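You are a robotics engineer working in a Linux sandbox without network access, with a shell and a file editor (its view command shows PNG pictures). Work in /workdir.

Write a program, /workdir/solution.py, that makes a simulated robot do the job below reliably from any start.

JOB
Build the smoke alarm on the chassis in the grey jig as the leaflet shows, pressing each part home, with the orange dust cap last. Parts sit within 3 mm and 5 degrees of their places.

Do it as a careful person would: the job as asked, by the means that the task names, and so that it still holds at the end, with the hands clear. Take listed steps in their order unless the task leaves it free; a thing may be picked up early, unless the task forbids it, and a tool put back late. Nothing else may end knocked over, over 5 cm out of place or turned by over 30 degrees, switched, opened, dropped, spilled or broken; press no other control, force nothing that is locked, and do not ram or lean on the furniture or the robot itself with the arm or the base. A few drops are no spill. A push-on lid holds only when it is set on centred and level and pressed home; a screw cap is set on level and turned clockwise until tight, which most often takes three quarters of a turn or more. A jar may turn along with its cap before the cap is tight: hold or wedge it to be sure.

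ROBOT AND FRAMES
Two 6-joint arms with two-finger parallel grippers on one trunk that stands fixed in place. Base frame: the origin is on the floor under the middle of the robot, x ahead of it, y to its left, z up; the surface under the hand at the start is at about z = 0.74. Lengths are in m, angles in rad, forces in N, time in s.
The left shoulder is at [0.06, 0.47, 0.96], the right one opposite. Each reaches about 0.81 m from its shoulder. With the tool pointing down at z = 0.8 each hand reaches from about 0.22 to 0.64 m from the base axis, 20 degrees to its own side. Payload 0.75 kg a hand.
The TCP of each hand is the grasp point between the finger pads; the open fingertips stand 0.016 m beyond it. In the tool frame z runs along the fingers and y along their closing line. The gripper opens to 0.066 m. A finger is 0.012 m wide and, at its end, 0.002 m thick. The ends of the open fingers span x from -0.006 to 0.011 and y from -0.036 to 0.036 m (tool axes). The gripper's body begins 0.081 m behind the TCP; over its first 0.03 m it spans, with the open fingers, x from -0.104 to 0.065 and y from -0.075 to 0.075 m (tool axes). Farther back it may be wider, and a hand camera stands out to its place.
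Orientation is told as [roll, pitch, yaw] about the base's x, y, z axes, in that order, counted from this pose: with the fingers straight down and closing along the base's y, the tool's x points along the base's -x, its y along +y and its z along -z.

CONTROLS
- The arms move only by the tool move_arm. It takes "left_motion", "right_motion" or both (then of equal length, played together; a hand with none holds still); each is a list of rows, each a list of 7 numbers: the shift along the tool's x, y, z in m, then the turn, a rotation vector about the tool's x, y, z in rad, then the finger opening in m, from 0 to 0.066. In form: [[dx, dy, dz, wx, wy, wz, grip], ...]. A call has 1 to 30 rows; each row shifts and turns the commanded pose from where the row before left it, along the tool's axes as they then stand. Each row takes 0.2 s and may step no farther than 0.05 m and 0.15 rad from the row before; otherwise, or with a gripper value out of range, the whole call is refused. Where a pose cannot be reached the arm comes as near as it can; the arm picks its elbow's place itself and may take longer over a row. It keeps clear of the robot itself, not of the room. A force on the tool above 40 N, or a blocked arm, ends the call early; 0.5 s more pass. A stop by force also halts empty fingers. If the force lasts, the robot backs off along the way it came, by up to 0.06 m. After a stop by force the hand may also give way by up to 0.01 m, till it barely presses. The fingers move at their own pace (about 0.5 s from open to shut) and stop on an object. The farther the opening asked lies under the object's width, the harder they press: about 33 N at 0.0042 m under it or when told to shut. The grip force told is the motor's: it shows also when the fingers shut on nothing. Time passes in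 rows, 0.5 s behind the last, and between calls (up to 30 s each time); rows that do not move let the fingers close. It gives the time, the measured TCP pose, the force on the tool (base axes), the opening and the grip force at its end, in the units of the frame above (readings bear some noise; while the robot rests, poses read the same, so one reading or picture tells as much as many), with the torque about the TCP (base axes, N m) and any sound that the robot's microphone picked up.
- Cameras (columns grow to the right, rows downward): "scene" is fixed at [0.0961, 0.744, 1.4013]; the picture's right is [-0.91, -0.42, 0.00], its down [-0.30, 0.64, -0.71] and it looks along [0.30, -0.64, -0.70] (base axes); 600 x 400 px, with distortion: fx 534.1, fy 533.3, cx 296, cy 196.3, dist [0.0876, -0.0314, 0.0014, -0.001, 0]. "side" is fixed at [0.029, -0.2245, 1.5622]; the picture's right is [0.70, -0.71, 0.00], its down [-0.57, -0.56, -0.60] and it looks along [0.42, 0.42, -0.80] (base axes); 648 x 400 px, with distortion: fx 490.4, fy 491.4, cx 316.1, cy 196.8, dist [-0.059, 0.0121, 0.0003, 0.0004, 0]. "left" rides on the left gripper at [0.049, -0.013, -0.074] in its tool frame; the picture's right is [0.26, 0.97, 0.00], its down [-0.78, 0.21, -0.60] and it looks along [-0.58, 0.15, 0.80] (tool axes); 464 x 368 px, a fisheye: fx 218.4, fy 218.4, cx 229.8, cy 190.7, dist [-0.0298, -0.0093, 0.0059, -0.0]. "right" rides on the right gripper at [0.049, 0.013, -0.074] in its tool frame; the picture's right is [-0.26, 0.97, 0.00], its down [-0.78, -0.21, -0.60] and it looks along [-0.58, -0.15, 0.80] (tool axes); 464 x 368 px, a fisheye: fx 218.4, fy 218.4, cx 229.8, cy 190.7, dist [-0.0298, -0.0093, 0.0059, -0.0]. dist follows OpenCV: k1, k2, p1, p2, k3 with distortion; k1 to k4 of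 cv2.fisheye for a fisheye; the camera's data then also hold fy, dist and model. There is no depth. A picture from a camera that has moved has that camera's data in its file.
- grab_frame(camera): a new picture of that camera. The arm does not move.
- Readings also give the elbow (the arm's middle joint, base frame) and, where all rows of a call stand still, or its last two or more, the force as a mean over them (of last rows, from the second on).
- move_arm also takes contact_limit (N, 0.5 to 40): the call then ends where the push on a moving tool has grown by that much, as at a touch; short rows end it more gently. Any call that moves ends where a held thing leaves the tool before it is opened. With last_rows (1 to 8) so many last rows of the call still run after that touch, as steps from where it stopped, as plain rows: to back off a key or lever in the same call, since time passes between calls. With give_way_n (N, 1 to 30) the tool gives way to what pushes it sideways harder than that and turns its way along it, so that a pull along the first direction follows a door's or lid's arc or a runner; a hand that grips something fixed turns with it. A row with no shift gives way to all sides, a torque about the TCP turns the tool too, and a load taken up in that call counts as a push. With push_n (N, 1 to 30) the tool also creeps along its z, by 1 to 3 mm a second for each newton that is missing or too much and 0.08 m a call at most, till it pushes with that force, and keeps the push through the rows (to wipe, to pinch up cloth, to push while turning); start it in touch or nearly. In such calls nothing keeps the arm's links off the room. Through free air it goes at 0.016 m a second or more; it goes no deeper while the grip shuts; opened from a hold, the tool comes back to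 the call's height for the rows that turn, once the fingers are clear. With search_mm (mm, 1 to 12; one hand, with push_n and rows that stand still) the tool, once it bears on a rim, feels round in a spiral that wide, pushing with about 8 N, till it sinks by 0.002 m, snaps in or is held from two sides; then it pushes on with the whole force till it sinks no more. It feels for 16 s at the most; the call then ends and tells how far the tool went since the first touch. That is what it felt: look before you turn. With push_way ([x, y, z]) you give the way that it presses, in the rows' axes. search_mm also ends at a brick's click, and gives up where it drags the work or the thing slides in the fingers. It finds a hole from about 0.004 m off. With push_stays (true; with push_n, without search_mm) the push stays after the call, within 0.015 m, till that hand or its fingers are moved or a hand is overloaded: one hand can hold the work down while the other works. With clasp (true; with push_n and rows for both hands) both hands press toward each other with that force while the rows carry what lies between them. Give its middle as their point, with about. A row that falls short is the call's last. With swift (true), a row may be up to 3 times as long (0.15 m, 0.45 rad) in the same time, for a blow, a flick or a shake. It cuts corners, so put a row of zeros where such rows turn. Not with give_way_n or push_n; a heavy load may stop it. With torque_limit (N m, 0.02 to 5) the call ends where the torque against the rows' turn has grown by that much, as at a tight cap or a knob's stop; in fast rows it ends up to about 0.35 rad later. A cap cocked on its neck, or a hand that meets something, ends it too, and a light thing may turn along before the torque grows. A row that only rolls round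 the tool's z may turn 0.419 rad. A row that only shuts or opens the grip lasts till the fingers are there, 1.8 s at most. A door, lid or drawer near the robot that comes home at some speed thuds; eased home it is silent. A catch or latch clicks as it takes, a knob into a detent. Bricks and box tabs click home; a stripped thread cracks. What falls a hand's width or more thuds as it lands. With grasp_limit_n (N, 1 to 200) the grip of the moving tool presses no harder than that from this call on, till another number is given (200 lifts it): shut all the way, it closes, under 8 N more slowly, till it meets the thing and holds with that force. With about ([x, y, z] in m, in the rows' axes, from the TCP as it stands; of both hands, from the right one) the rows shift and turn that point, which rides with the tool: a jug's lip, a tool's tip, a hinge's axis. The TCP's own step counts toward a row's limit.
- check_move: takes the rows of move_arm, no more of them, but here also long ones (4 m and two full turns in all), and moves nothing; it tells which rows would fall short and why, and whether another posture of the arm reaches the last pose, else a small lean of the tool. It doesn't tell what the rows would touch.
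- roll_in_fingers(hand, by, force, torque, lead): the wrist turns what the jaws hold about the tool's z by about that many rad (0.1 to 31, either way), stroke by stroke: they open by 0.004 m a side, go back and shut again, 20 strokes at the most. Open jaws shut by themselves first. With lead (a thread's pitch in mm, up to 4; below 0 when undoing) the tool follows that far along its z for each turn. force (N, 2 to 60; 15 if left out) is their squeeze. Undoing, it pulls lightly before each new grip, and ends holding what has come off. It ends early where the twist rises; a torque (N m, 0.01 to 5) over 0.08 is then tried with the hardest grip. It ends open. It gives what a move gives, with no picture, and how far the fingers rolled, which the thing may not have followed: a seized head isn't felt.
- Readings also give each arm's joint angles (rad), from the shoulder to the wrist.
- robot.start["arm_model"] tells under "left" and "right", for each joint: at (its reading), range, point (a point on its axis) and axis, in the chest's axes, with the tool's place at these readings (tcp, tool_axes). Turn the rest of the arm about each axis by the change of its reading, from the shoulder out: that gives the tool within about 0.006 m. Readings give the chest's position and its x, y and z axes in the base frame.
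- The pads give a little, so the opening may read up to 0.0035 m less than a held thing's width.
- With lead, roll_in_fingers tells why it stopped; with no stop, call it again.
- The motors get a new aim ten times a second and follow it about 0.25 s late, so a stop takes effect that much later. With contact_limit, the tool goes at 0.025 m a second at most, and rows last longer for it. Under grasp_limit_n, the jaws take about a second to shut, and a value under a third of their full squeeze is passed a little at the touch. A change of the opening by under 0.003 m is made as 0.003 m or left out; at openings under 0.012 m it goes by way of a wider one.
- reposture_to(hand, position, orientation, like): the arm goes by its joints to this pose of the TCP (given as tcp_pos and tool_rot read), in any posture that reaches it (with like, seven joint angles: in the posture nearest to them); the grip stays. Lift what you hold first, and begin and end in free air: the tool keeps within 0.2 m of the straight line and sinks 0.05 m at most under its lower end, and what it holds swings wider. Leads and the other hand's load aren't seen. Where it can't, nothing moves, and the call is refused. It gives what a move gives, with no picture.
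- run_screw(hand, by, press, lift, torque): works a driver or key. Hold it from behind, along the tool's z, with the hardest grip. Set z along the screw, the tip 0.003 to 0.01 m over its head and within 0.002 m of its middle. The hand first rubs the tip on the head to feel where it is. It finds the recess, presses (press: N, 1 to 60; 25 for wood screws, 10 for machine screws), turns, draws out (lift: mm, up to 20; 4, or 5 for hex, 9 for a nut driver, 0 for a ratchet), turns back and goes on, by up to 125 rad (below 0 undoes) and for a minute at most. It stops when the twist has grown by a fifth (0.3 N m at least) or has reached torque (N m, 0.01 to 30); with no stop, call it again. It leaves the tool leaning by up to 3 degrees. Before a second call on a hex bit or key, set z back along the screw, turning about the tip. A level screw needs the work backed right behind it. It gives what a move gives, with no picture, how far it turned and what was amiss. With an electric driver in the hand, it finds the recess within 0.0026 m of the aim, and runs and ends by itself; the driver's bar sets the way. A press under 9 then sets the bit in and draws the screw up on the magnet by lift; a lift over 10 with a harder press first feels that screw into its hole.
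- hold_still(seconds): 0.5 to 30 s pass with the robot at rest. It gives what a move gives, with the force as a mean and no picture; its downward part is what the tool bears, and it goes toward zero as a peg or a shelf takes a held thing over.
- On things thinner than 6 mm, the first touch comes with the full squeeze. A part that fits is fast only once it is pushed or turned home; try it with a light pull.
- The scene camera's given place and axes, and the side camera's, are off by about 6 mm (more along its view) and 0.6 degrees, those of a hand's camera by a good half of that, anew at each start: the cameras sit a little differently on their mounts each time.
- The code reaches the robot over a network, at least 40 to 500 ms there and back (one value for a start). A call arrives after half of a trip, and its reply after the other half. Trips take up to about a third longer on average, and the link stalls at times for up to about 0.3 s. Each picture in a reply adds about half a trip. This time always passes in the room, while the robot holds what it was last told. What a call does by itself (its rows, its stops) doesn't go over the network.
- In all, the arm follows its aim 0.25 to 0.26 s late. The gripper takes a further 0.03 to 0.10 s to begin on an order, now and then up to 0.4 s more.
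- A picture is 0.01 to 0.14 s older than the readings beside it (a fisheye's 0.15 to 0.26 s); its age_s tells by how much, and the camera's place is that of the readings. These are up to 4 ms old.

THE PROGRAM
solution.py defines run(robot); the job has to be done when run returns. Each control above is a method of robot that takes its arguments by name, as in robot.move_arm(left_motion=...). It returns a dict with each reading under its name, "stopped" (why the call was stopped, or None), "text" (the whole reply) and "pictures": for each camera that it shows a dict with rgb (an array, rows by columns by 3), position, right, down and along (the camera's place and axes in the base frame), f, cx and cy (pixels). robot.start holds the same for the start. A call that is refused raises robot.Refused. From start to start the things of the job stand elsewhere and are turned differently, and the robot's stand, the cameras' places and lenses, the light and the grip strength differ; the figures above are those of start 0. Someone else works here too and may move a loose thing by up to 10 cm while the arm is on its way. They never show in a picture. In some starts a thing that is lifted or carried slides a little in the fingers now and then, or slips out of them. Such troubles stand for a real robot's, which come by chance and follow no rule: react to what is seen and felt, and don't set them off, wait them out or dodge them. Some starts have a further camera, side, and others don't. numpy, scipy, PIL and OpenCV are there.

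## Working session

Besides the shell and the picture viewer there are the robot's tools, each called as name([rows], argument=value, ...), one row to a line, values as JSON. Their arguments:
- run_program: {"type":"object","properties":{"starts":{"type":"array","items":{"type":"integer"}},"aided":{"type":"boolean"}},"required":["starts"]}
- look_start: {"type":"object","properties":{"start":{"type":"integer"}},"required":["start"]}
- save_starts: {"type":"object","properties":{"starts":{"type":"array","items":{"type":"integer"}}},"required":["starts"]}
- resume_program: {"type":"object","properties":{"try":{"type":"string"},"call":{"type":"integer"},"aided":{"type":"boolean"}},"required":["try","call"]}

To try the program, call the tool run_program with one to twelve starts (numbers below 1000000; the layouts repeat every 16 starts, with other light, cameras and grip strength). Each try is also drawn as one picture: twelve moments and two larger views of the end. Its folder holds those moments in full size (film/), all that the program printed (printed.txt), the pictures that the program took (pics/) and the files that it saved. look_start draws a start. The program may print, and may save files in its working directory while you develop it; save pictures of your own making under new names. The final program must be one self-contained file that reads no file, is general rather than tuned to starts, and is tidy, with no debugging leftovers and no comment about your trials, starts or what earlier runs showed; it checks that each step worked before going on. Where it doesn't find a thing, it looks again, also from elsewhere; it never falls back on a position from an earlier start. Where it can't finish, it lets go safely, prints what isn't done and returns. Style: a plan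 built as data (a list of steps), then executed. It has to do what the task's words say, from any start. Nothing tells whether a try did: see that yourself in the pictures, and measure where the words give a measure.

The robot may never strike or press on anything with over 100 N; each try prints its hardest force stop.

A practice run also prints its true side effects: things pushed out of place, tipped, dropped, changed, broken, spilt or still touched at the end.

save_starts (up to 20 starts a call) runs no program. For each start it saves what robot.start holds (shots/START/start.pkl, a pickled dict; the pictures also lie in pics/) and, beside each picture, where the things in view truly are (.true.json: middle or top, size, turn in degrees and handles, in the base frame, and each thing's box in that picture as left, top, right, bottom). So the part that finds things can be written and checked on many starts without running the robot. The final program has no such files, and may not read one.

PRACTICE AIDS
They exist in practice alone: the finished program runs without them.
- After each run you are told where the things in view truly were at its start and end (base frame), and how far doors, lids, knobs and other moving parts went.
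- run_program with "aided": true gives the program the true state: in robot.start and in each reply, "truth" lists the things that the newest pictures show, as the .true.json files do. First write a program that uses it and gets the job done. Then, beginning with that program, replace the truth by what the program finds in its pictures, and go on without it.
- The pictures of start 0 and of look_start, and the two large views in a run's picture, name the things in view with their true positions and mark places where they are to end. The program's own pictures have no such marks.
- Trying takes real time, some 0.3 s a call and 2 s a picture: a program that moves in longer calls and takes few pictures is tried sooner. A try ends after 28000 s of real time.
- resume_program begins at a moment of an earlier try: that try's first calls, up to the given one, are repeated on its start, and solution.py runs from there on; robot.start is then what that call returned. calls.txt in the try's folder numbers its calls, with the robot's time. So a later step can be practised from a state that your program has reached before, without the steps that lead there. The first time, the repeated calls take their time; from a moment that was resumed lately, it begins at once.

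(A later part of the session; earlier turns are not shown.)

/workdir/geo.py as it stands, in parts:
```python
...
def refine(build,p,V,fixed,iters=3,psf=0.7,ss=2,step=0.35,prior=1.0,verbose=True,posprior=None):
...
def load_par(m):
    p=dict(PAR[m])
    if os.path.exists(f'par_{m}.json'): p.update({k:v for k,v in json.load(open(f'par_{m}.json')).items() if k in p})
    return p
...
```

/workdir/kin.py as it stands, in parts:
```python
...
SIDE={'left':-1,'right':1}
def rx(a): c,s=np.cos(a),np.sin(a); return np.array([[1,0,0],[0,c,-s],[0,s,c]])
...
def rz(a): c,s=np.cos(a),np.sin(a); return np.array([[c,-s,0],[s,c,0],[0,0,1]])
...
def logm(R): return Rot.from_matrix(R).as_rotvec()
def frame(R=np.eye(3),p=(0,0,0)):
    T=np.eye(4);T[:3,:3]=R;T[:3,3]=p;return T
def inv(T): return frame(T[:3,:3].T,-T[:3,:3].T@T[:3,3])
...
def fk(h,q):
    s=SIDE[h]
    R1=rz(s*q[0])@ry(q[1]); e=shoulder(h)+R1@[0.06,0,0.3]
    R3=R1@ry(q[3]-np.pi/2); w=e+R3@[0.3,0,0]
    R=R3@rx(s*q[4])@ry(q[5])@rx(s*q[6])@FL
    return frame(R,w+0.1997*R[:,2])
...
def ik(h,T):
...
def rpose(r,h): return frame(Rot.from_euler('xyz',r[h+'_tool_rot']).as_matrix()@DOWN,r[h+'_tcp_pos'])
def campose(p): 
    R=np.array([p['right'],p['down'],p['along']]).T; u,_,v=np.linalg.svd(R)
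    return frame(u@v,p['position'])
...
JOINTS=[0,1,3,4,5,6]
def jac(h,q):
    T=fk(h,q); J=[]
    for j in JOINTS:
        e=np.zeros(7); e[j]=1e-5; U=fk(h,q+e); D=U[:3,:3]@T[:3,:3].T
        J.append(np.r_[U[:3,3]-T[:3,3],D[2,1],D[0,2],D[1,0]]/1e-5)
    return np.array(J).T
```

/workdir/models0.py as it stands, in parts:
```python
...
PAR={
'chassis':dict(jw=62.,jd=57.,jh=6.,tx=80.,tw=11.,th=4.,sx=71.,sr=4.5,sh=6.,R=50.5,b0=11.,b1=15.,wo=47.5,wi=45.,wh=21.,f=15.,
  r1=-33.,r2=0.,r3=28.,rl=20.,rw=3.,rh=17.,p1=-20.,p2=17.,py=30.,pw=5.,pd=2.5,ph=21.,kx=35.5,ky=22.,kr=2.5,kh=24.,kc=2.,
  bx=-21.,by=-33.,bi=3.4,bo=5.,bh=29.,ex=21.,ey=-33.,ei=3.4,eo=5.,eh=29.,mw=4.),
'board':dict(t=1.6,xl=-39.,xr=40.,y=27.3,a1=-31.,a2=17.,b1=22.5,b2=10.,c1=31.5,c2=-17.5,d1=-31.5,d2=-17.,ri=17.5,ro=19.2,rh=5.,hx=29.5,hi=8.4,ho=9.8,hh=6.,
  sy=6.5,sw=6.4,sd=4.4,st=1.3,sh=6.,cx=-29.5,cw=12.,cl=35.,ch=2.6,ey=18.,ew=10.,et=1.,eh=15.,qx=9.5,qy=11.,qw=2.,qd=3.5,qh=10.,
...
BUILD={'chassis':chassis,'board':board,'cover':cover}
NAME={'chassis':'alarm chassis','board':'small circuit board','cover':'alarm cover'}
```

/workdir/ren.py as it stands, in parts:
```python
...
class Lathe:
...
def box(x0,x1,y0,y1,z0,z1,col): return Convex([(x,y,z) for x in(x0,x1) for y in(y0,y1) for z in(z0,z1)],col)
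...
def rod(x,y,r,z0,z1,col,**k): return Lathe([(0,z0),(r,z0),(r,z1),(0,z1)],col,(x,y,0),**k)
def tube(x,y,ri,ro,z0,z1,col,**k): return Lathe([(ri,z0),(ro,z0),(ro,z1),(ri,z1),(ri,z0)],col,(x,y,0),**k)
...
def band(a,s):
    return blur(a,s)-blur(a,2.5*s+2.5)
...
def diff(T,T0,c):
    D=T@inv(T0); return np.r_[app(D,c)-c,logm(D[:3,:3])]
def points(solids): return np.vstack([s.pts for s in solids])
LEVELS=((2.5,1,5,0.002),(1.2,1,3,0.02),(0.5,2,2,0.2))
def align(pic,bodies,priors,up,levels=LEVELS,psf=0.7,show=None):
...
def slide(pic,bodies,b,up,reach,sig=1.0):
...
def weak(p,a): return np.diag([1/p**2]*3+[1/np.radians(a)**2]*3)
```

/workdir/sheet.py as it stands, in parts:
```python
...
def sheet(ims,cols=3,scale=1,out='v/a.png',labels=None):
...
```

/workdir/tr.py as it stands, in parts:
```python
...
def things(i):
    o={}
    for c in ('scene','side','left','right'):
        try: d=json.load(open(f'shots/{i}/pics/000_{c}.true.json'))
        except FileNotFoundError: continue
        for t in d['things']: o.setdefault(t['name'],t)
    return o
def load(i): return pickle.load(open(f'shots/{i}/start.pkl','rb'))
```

View /workdir/v/a.png

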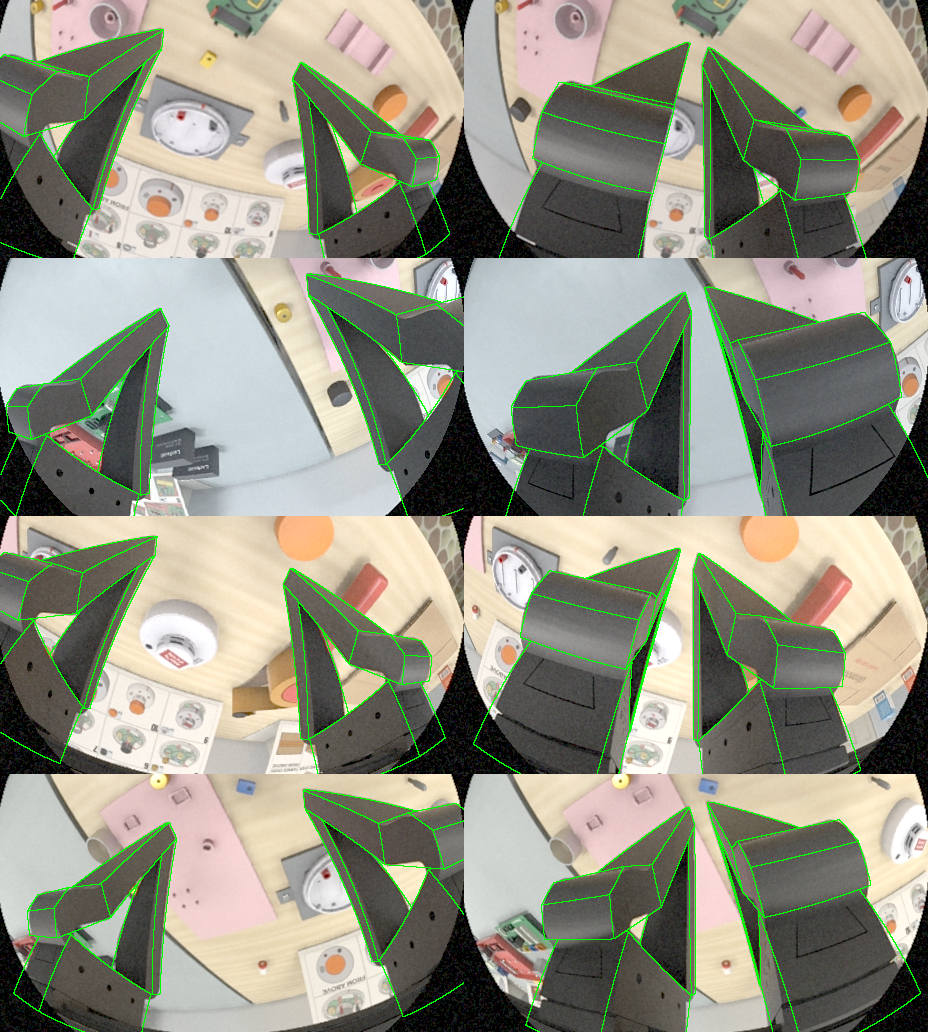

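```bash
cd /workdir
cat > models1.py <<'E'
from models0 import *
BRASS=(165,125,30); GREY=(62,64,68); ORANGE=(200,85,25); MESH=(80,80,78)
PAR.update({
'sensor':dict(w=6.,d=4.,h=16.,lz=11.,lr=2.),
'cell':dict(r=8.,a=-17.,b=8.,c=16.,n=17.,nr=2.5),
'horn':dict(r=8.,h=14.,hr=2.),
'chamber':dict(r=17.,h=26.),
'screen':dict(ri=17.6,ro=19.,h=19.),
'pipe':dict(r=3.,h=31.,si=3.6,so=5.6,sh=6.),
'plunger':dict(r=4.5,h=32.,rs=3.,hs=11.),
'cap':dict(r=27.,h=21.,c=1.)})
def sensor(p,col=YELLOW):
    g=type('P',(),p); return [box(-g.w,g.w,-g.d,g.d,0,g.h,col),Lathe([(g.lr,0),(0,0)],BLACK,(0,-g.d-.1,g.lz),rx(np.pi/2))]
def cell(p):
    g=type('P',(),p); W=(190,190,192)
    return [Lathe([(0,g.a),(g.r,g.a),(g.r,g.b),(g.r,g.c),(g.nr,g.c),(g.nr,g.n),(0,g.n)],[W,W,RED,RED,STEEL,STEEL])]
def horn(p):
    g=type('P',(),p); return [Lathe([(0,0),(g.r,0),(g.r,g.h),(g.hr,g.h),(0,g.h)],[BRASS]*3+[BLACK])]
def chamber(p):
    g=type('P',(),p); return [Lathe([(0,0),(g.r,0),(g.r,g.h),(0,g.h)],[BLACK,(20,20,22),(40,41,46)])]
def screen(p):
    g=type('P',(),p); return [tube(0,0,g.ri,g.ro,0,g.h,[MESH,(110,105,95),(150,150,150),(90,85,75)])]
def pipe(p):
    g=type('P',(),p); return [rod(0,0,g.r,0,g.h,(165,30,28)),tube(0,0,g.si,g.so,0,g.sh,(175,120,135))]
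def plunger(p):
    g=type('P',(),p); return [Lathe([(0,0),(g.rs,0),(g.rs,g.hs),(g.r,g.hs),(g.r,g.h),(0,g.h)],GREY)]
def cap(p):
    g=type('P',(),p); return [Lathe([(0,0),(g.r,0),(g.r,g.h-g.c),(g.r-g.c,g.h),(0,g.h)],ORANGE)]
BUILD.update(sensor=sensor,emitter=lambda p:sensor(p,BLUE),cell=cell,horn=horn,chamber=chamber,screen=screen,pipe=pipe,plunger=plunger,cap=cap)
PAR['emitter']=PAR['sensor']
NAME.update(sensor='yellow light sensor',emitter='blue light emitter',cell='lithium cell',horn='brass horn',chamber='smoke chamber',screen='insect screen',pipe='red light pipe',plunger='test plunger',cap='orange dust cap')
E
cat > t3.py <<'E'
from geo import *; from models1 import *
def guesses(m,t):
    c=np.array(t['centre']); S=BUILD[m](PAR[m]); mid=(points(S[:1]).min(0)+points(S[:1]).max(0))/2
    y=np.radians(t['yaw'])
    if m in('sensor','emitter'): Rs=[rz(y+k*np.pi/2)@rx(-np.pi/2) for k in range(4)]
    elif m=='cell' or t['tilt']>60: Rs=[rz(y+k*np.pi/(2 if m=='cell' else 6))@rx(-np.pi/2) for k in range(4 if m=='cell' else 12)]
    else: Rs=[np.eye(3)]
    return [frame(R,c-R@mid) for R in Rs]
ims=[]
for m in sys.argv[2:]:
    p=load_par(m); S=BUILD[m](p); V=[]
    for st in (13,8,11):
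        L=pickle.load(open(f'runs/006_start{st}/log.pkl','rb')); TT=things(st)
        for i,l in enumerate(L):
            if l['tag']!=NAME[m]: continue
            pic=l['pic']; C=campose(pic); up=C[2,:3]; best=None
            for k,W in enumerate(guesses(m,TT[NAME[m]])):
                T,sc=slide(pic,[(S,inv(C)@W)],0,up,30)
                if best is None or sc>best[0]: best=(sc,T,k)
            pr=weak(.006,4)
            T,H,s=align(pic,[(S,best[1])],{0:pr},up,LEVELS[1:2]+LEVELS[1:])
            V.append(dict(pic=pic,T=T[0],up=up,prior=pr,k=best[2],sl=best[0]))
    fixed={'sensor':['h'],'emitter':['h'],'cell':['a','r'],'horn':['r'],'chamber':['r'],'screen':['ro'],'pipe':['h'],'plunger':['r'],'cap':['r']}[m]
    print(m,[v['k'] for v in V],np.round([v['sl'] for v in V],2))
    p=refine(BUILD[m],p,V,fixed,int(sys.argv[1]),verbose=False); print('  ',p,np.round([v['score'] for v in V],2))
    for v in V[::3][:3]+V[-1:]:
        sh=[]; align(v['pic'],[(BUILD[m](p),v['T'])],{0:weak(.003,2)},v['up'],LEVELS[2:],show=sh)
        I,P=sh[-1]['I'],sh[-1]['P']; k=110/max(I.shape); ims+=[cv2.resize(np.clip(x[:,:,::-1],0,255).astype(np.uint8),None,fx=k,fy=k,interpolation=cv2.INTER_CUBIC) for x in (I*1.2,P*1.2,128+2*band(I-P,0.3))]
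sheet(ims,12,1)
E
time python t3.py 3 sensor emitter cell horn chamber screen pipe plunger cap
```

```text
sensor [2, 2, 2, 2, 2, 2] [0.77 0.83 0.67 0.86 0.69 0.77]
   {'w': 5.97, 'd': 3.98, 'h': 16.0, 'lz': 11.01, 'lr': 2.08} [0.95 0.97 0.96 0.97 0.94 0.95]
emitter [2, 2, 2, 2, 2, 2] [0.79 0.85 0.88 0.77 0.79 0.74]
   {'w': 6.02, 'd': 3.97, 'h': 16.0, 'lz': 10.95, 'lr': 2.2} [0.96 0.98 0.95 0.92 0.92 0.95]
cell [0, 0, 0, 1, 0, 0, 0] [0.67 0.56 0.82 0.51 0.82 0.79 0.8 ]
   {'r': 8.0, 'a': -17.0, 'b': 7.96, 'c': 15.51, 'n': 16.44, 'nr': 2.2} [0.85 0.69 0.88 0.86 0.9  0.86 0.9 ]
horn [0, 0, 0, 0, 0, 0, 0] [0.72 0.76 0.71 0.49 0.6  0.77 0.71]
   {'r': 8.0, 'h': 14.25, 'hr': 1.94} [0.87 0.92 0.88 0.52 0.74 0.88 0.88]
chamber [0, 0, 0, 0, 0, 0, 0, 0, 0] [0.61 0.78 0.78 0.83 0.8  0.83 0.71 0.83 0.81]
   {'r': 17.0, 'h': 25.61} [0.96 0.98 0.98 0.98 0.97 0.98 0.96 0.98 0.98]
screen [0, 0, 0, 0, 0, 0, 0, 0] [0.63 0.65 0.54 0.66 0.58 0.5  0.44 0.59]
   {'ri': 17.5, 'ro': 19.0, 'h': 19.14} [0.93 0.96 0.98 0.97 0.97 0.91 0.85 0.93]
pipe [0, 0, 0, 0, 0, 0, 0, 0] [0.58 0.49 0.45 0.57 0.4  0.66 0.52 0.51]
   {'r': 2.82, 'h': 31.0, 'si': 3.46, 'so': 5.93, 'sh': 7.78} [0.87 0.83 0.75 0.83 0.86 0.91 0.92 0.82]
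plunger [0, 0, 0, 0, 0, 0, 0, 0] [0.76 0.86 0.84 0.82 0.86 0.87 0.78 0.8 ]
   {'r': 4.5, 'h': 31.89, 'rs': 3.08, 'hs': 12.47} [0.97 0.95 0.94 0.94 0.96 0.92 0.93 0.95]
cap [0, 0, 0, 0, 0, 0] [0.7  0.74 0.65 0.7  0.76 0.58]
   {'r': 27.0, 'h': 20.79, 'c': 0.76} [0.86 0.9  0.93 0.89 0.93 0.94]
real	0m14.152s
user	0m13.695s
sys	0m0.344s
```

View /workdir/v/a.png

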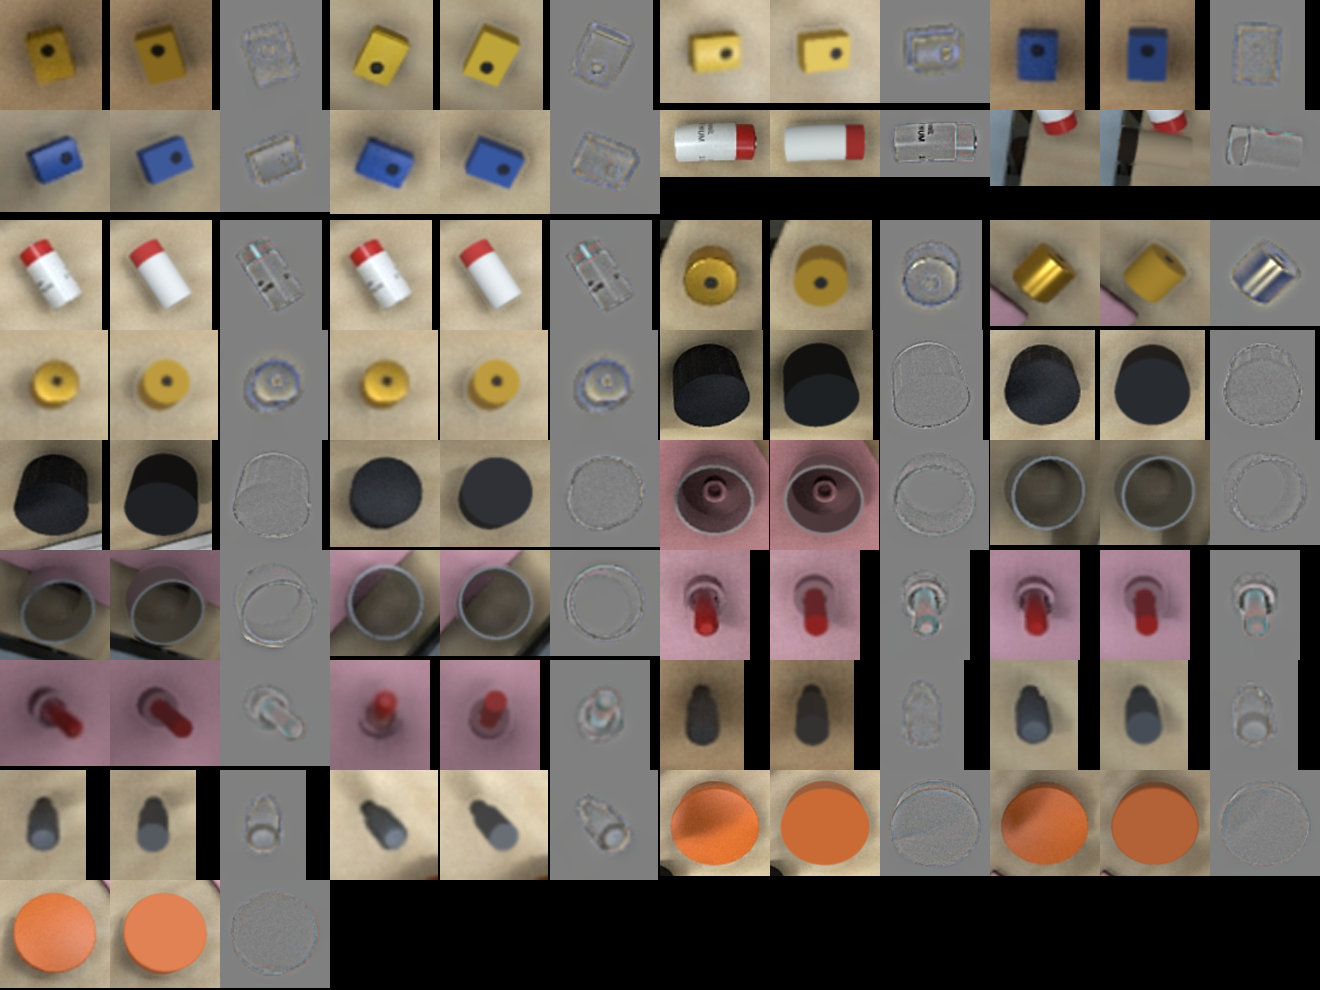

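```bash
cd /workdir && cat > t4.py <<'E'
from show import *
np.set_printoptions(precision=1,suppress=True,linewidth=170)
import glob
for f in sorted(glob.glob('runs/00[67]*/moves.pkl')):
    M=pickle.load(open(f,'rb'))
    for h in SIDE:
        E=[];TAU=[];G=[]
        for m in M:
            if m['h']!=h: continue
            r=m['r']; q=ik(h,rpose(r,h)); c=ik(h,m['P'][-1])
            if q is None or abs(q[5])<.3: continue
            E.append((c-q)[JOINTS]*1000); TAU.append(jac(h,q).T@np.r_[r[h+'_ft_force'],r[h+'_wrist_torque']])
        E=np.array(E);TAU=np.array(TAU)
        if len(E)<20: continue
        dE=np.diff(E,axis=0); dT=np.diff(TAU,axis=0)
        k=(dE*dT).sum(0)/(dE*dE).sum(0)*1000; cc=[np.corrcoef(dE[:,j],dT[:,j])[0,1] for j in range(6)]
        print(f[5:16],h,len(E),'kp',k,np.round(cc,2).tolist(),'\n   lag10',np.percentile(E,10,0),'lag90',np.percentile(E,90,0),'tau10',(np.percentile(TAU,10,0)*10),(np.percentile(TAU,90,0)*10))
L=pickle.load(open('runs/007_start13/log.pkl','rb'))
print({k:v for k,v in L[3]['pic'].items() if k!='rgb'}); print(L[3]['r']['text'])
for l in L[1:20:2]:
    h=l['cam']
    if h in SIDE: print(l['tag'],((inv(rpose(l['r'],h))@campose(l['pic']))[:3,3]*1000))
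s=load(13); print((inv(rpose(s,'left'))@campose(s['pictures']['left']))[:3,3]*1000)
E
python t4.py
```

```text
006_start11 left 28 kp [-45.4 -19.2  -8.9  -6.4  -5.   -5. ] [-0.68, -0.38, -0.16, -0.37, -0.18, -0.52] 
   lag10 [ -6.8  -1.9   4.8 -22.6 -35.9  -1.9] lag90 [ 6.7 31.9 20.9 -4.8  0.2 13.4] tau10 [ -5.2 -15.1 -12.2  -0.8  -3.9  -0.7] [ 4.1 -6.5 -5.9  1.4 -0.6  0.7]
006_start13 left 25 kp [-38.6 -18.1  20.4  -5.6 -32.1  -3.5] [-0.57, -0.31, 0.27, -0.47, -0.61, -0.35] 
   lag10 [ -4.6  -4.5   3.4 -12.3 -18.1  -7.6] lag90 [ 5.9  9.6 16.4  7.9 -3.1 15.1] tau10 [ -4.6 -15.3 -13.4  -1.   -4.2  -0.8] [ 2.9 -4.8 -5.2  1.2 -0.3  1. ]
006_start8/ right 23 kp [-41.  -32.2  47.8  -2.2 -47.7  -4. ] [-0.66, -0.49, 0.5, -0.15, -0.79, -0.33] 
   lag10 [ -4.6  -6.3   0.9   7.7 -24.6  -9.5] lag90 [ 5.6  8.  27.4 27.6 -0.7  6.2] tau10 [ -4.  -16.2 -13.3  -1.2  -4.7  -0.9] [3.3 1.3 1.2 1.1 0.1 0.7]
007_start13 left 52 kp [ -38.     7.4 -207.8  -17.6   73.5  -10. ] [-0.39, 0.15, -0.87, -0.4, 0.28, -0.82] 
   lag10 [ -5.6 -25.1  -8.2  -2.9 -14.6  -7.3] lag90 [ 3.6  3.1 15.1  5.6 -3.4  8.4] tau10 [ -4.4  -2.3 -20.8  -1.7 -14.2  -1. ] [ 3.3  7.4 24.8  2.  15.1  1.1]
007_start9/ right 52 kp [  -6.7   10.9 -218.7  -14.5    2.9  -13.8] [-0.07, 0.23, -0.76, -0.58, 0.01, -0.59] 
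   lag10 [ -3.4 -29.3 -13.2  -3.4 -11.   -4.9] lag90 [4.6 2.7 9.9 6.8 5.4 5.8] tau10 [ -2.7  -2.6 -23.2  -1.4 -18.4  -0.9] [ 3.   8.4 21.1  1.1 15.8  0.9]
{'position': array([0.5, 0.2, 0.9]), 'right': array([ 0.4,  0.9, -0.1]), 'down': array([ 0.6, -0.1,  0.8]), 'along': array([ 0.7, -0.3, -0.6]), 'f': 218.4, 'cx': 229.8, 'cy': 190.7, 'fy': 218.4, 'dist': array([-0., -0.,  0., -0.]), 'model': 'fisheye', 'age_s': 0.201}
time_s: 16.3
left_tcp_pos: [0.5173, 0.1382, 0.8175]
left_tool_rot: [-0.002, -0.342, -0.62]
left_ft_force: [-7.7, 3.8, 1.0]
left_wrist_torque: [-0.05, 0.02, 0.1]
left_finger_gap: 0.066
left_finger_force: 0.1
left_joint angles: [0.628, 0.689, 0.0, 1.398, -0.002, 0.712, 0.009]
left_elbow: [0.252, 0.331, 1.1541]
right_tcp_pos: [0.2692, -0.3006, 0.9993]
right_tool_rot: [0.009, -0.009, 0.677]
right_ft_force: [2.4, 2.6, 1.0]
right_wrist_torque: [0.0, -0.02, -0.05]
right_finger_gap: 0.066
right_finger_force: 0.1
right_joint angles: [0.674, -0.278, 0.0, 2.07, 0.009, 1.34, -0.007]
right_elbow: [0.0409, -0.486, 1.2651]
left joints allow a turn about the tool's z of: [2.967, -2.967]
chest position: [-0.0001, -0.0, 0.96]
chest axes: [[1.0, 0.0, 0.0], [0.0, 1.0, 0.0], [0.0, 0.0, 1.0]]
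alarm chassis [ 49.3 -12.3 -73.6]
alarm chassis [ 49.3 -12.5 -73.1]
alarm chassis [ 48.2 -13.7 -73.5]
alarm chassis [ 48.  -13.2 -73.5]
fingers [ 48.7 -12.8 -72.9]
fingers [ 48.7 -12.8 -73.2]
fingers [ 48.5 -12.6 -73.2]
fingers [ 48.6 -12.5 -73.2]
fingers [ 49.   13.8 -73.6]
fingers [ 48.9  14.  -73.5]
[ 48.1 -12.7 -73.1]
```

```bash
cd /workdir && cat > t5.py <<'E'
from show import *
np.set_printoptions(precision=2,suppress=True,linewidth=170)
for f in ('runs/006_start13','runs/006_start8','runs/007_start13'):
    L=[l for l in pickle.load(open(f+'/log.pkl','rb')) if l['cam'] in SIDE]
    for h in SIDE:
        D=[]
        for l in L:
            if l['cam']!=h: continue
            T=rpose(l['r'],h); K=fk(h,np.array(l['r'][h+'_joint angles'])); C=campose(l['pic'])
            D.append(np.r_[(inv(T)@K)[:3,3]*1000,(inv(T)@C)[:3,3]*1000,(inv(K)@C)[:3,3]*1000,logm((inv(T)@K)[:3,:3])*1000,logm((inv(T)@C)[:3,:3])*1000])
        if len(D)>5: print(f,h,len(D),'\n mean',np.mean(D,0),'\n std ',np.std(D,0))
np.set_printoptions(precision=6)
l=L[3]; print(l['pic']['position'],l['pic']['right'],l['r']['left_tcp_pos'],l['r']['left_tool_rot'],l['r']['left_joint angles'])
for l in L[8:15]: print(l['pic']['position'],l['pic']['along'],l['r']['left_tcp_pos'],l['r']['left_tool_rot'],l['r']['left_joint angles'])
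E
python t5.py
```

```text
runs/006_start13 left 31 
 mean [   0.1    -0.04    0.29   48.61  -12.95  -73.25   48.58  -12.94  -73.49    0.05    1.15    0.68 -543.69 -418.66 1264.91] 
 std  [0.41 0.38 0.29 0.41 0.36 0.2  0.66 0.54 0.28 0.87 1.02 1.14 0.62 0.45 0.73]
runs/006_start13 right 13 
 mean [   0.28    0.05    0.24   48.74   13.04  -73.27   48.52   13.05  -73.46   -0.25    0.96   -0.8  -448.44 -582.84 1759.6 ] 
 std  [0.43 0.37 0.34 0.54 0.52 0.2  0.27 0.65 0.35 0.83 0.76 1.11 0.8  0.87 0.73]
runs/006_start8 left 14 
 mean [   0.21    0.1     0.34   48.57  -12.87  -73.13   48.46  -12.95  -73.41   -0.12    1.23   -0.02 -543.97 -418.45 1265.34] 
 std  [0.37 0.34 0.26 0.3  0.32 0.12 0.51 0.43 0.27 1.08 0.86 0.78 1.49 0.64 0.71]
runs/006_start8 right 29 
 mean [  -0.04    0.09    0.27   48.32   12.9   -73.26   48.41   12.86  -73.49    0.03    0.83   -1.01 -448.71 -582.76 1759.57] 
 std  [0.46 0.34 0.29 0.45 0.55 0.22 0.41 0.55 0.24 0.65 1.03 0.94 1.33 1.84 1.02]
runs/007_start13 left 15 
 mean [  -0.03   -0.16    0.3    48.64  -12.86  -73.3    48.7   -12.75  -73.56    0.06    0.64    0.9  -543.95 -418.78 1264.97] 
 std  [0.31 0.35 0.28 0.39 0.47 0.16 0.48 0.74 0.34 0.9  0.85 1.25 0.86 0.69 1.59]
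runs/007_start13 right 7 
 mean [  -0.03    0.18    0.35   48.97   13.92  -73.52   48.99   13.67  -73.9     1.6    -0.06   -0.92 -448.53 -583.32 1759.22] 
 std  [0.13 0.13 0.29 0.06 0.08 0.12 0.13 0.13 0.26 0.58 0.56 0.7  0.33 0.54 0.41]
[0.4565 0.1718 0.8618] [ 0.372   0.9251 -0.0767] [0.5208, 0.1415, 0.8079] [0.005, -0.325, -0.63] [0.62, 0.717, 0.0, 1.375, -0.003, 0.724, -0.007]
[0.312  0.101  0.9329] [ 0.5403  0.2596 -0.8004] [0.3576, 0.1229, 0.8601] [0.01, 0.0, 0.176] [0.864, 0.485, 0.0, 1.564, -0.005, 1.101, 1.044]
[0.3119 0.1004 0.9335] [ 0.5373  0.2585 -0.8028] [0.3571, 0.1219, 0.8602] [0.007, 0.003, 0.18] [0.864, 0.485, 0.0, 1.562, 0.0, 1.101, 1.044]
[0.3123 0.1    0.933 ] [ 0.537   0.2621 -0.8018] [0.3576, 0.122, 0.8598] [0.012, 0.003, 0.178] [0.864, 0.49, 0.0, 1.555, -0.003, 1.11, 1.044]
[0.3129 0.0998 0.9331] [ 0.5398  0.2595 -0.8008] [0.3584, 0.1214, 0.86] [0.011, 0.0, 0.178] [0.866, 0.49, 0.0, 1.555, -0.005, 1.105, 1.044]
[0.3129 0.0996 0.9331] [ 0.5393  0.2594 -0.8012] [0.3583, 0.1212, 0.86] [0.009, 0.0, 0.178] [0.866, 0.49, 0.0, 1.555, -0.003, 1.105, 1.044]
[0.3133 0.0991 0.9329] [ 0.5433  0.2563 -0.7995] [0.3592, 0.1204, 0.8599] [0.006, -0.003, 0.176] [0.866, 0.49, 0.0, 1.555, -0.005, 1.1, 1.044]
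[0.3128 0.099  0.933 ] [ 0.5394  0.2583 -0.8013] [0.3583, 0.1205, 0.8599] [0.007, 0.0, 0.18] [0.866, 0.49, 0.0, 1.555, -0.003, 1.103, 1.045]
```

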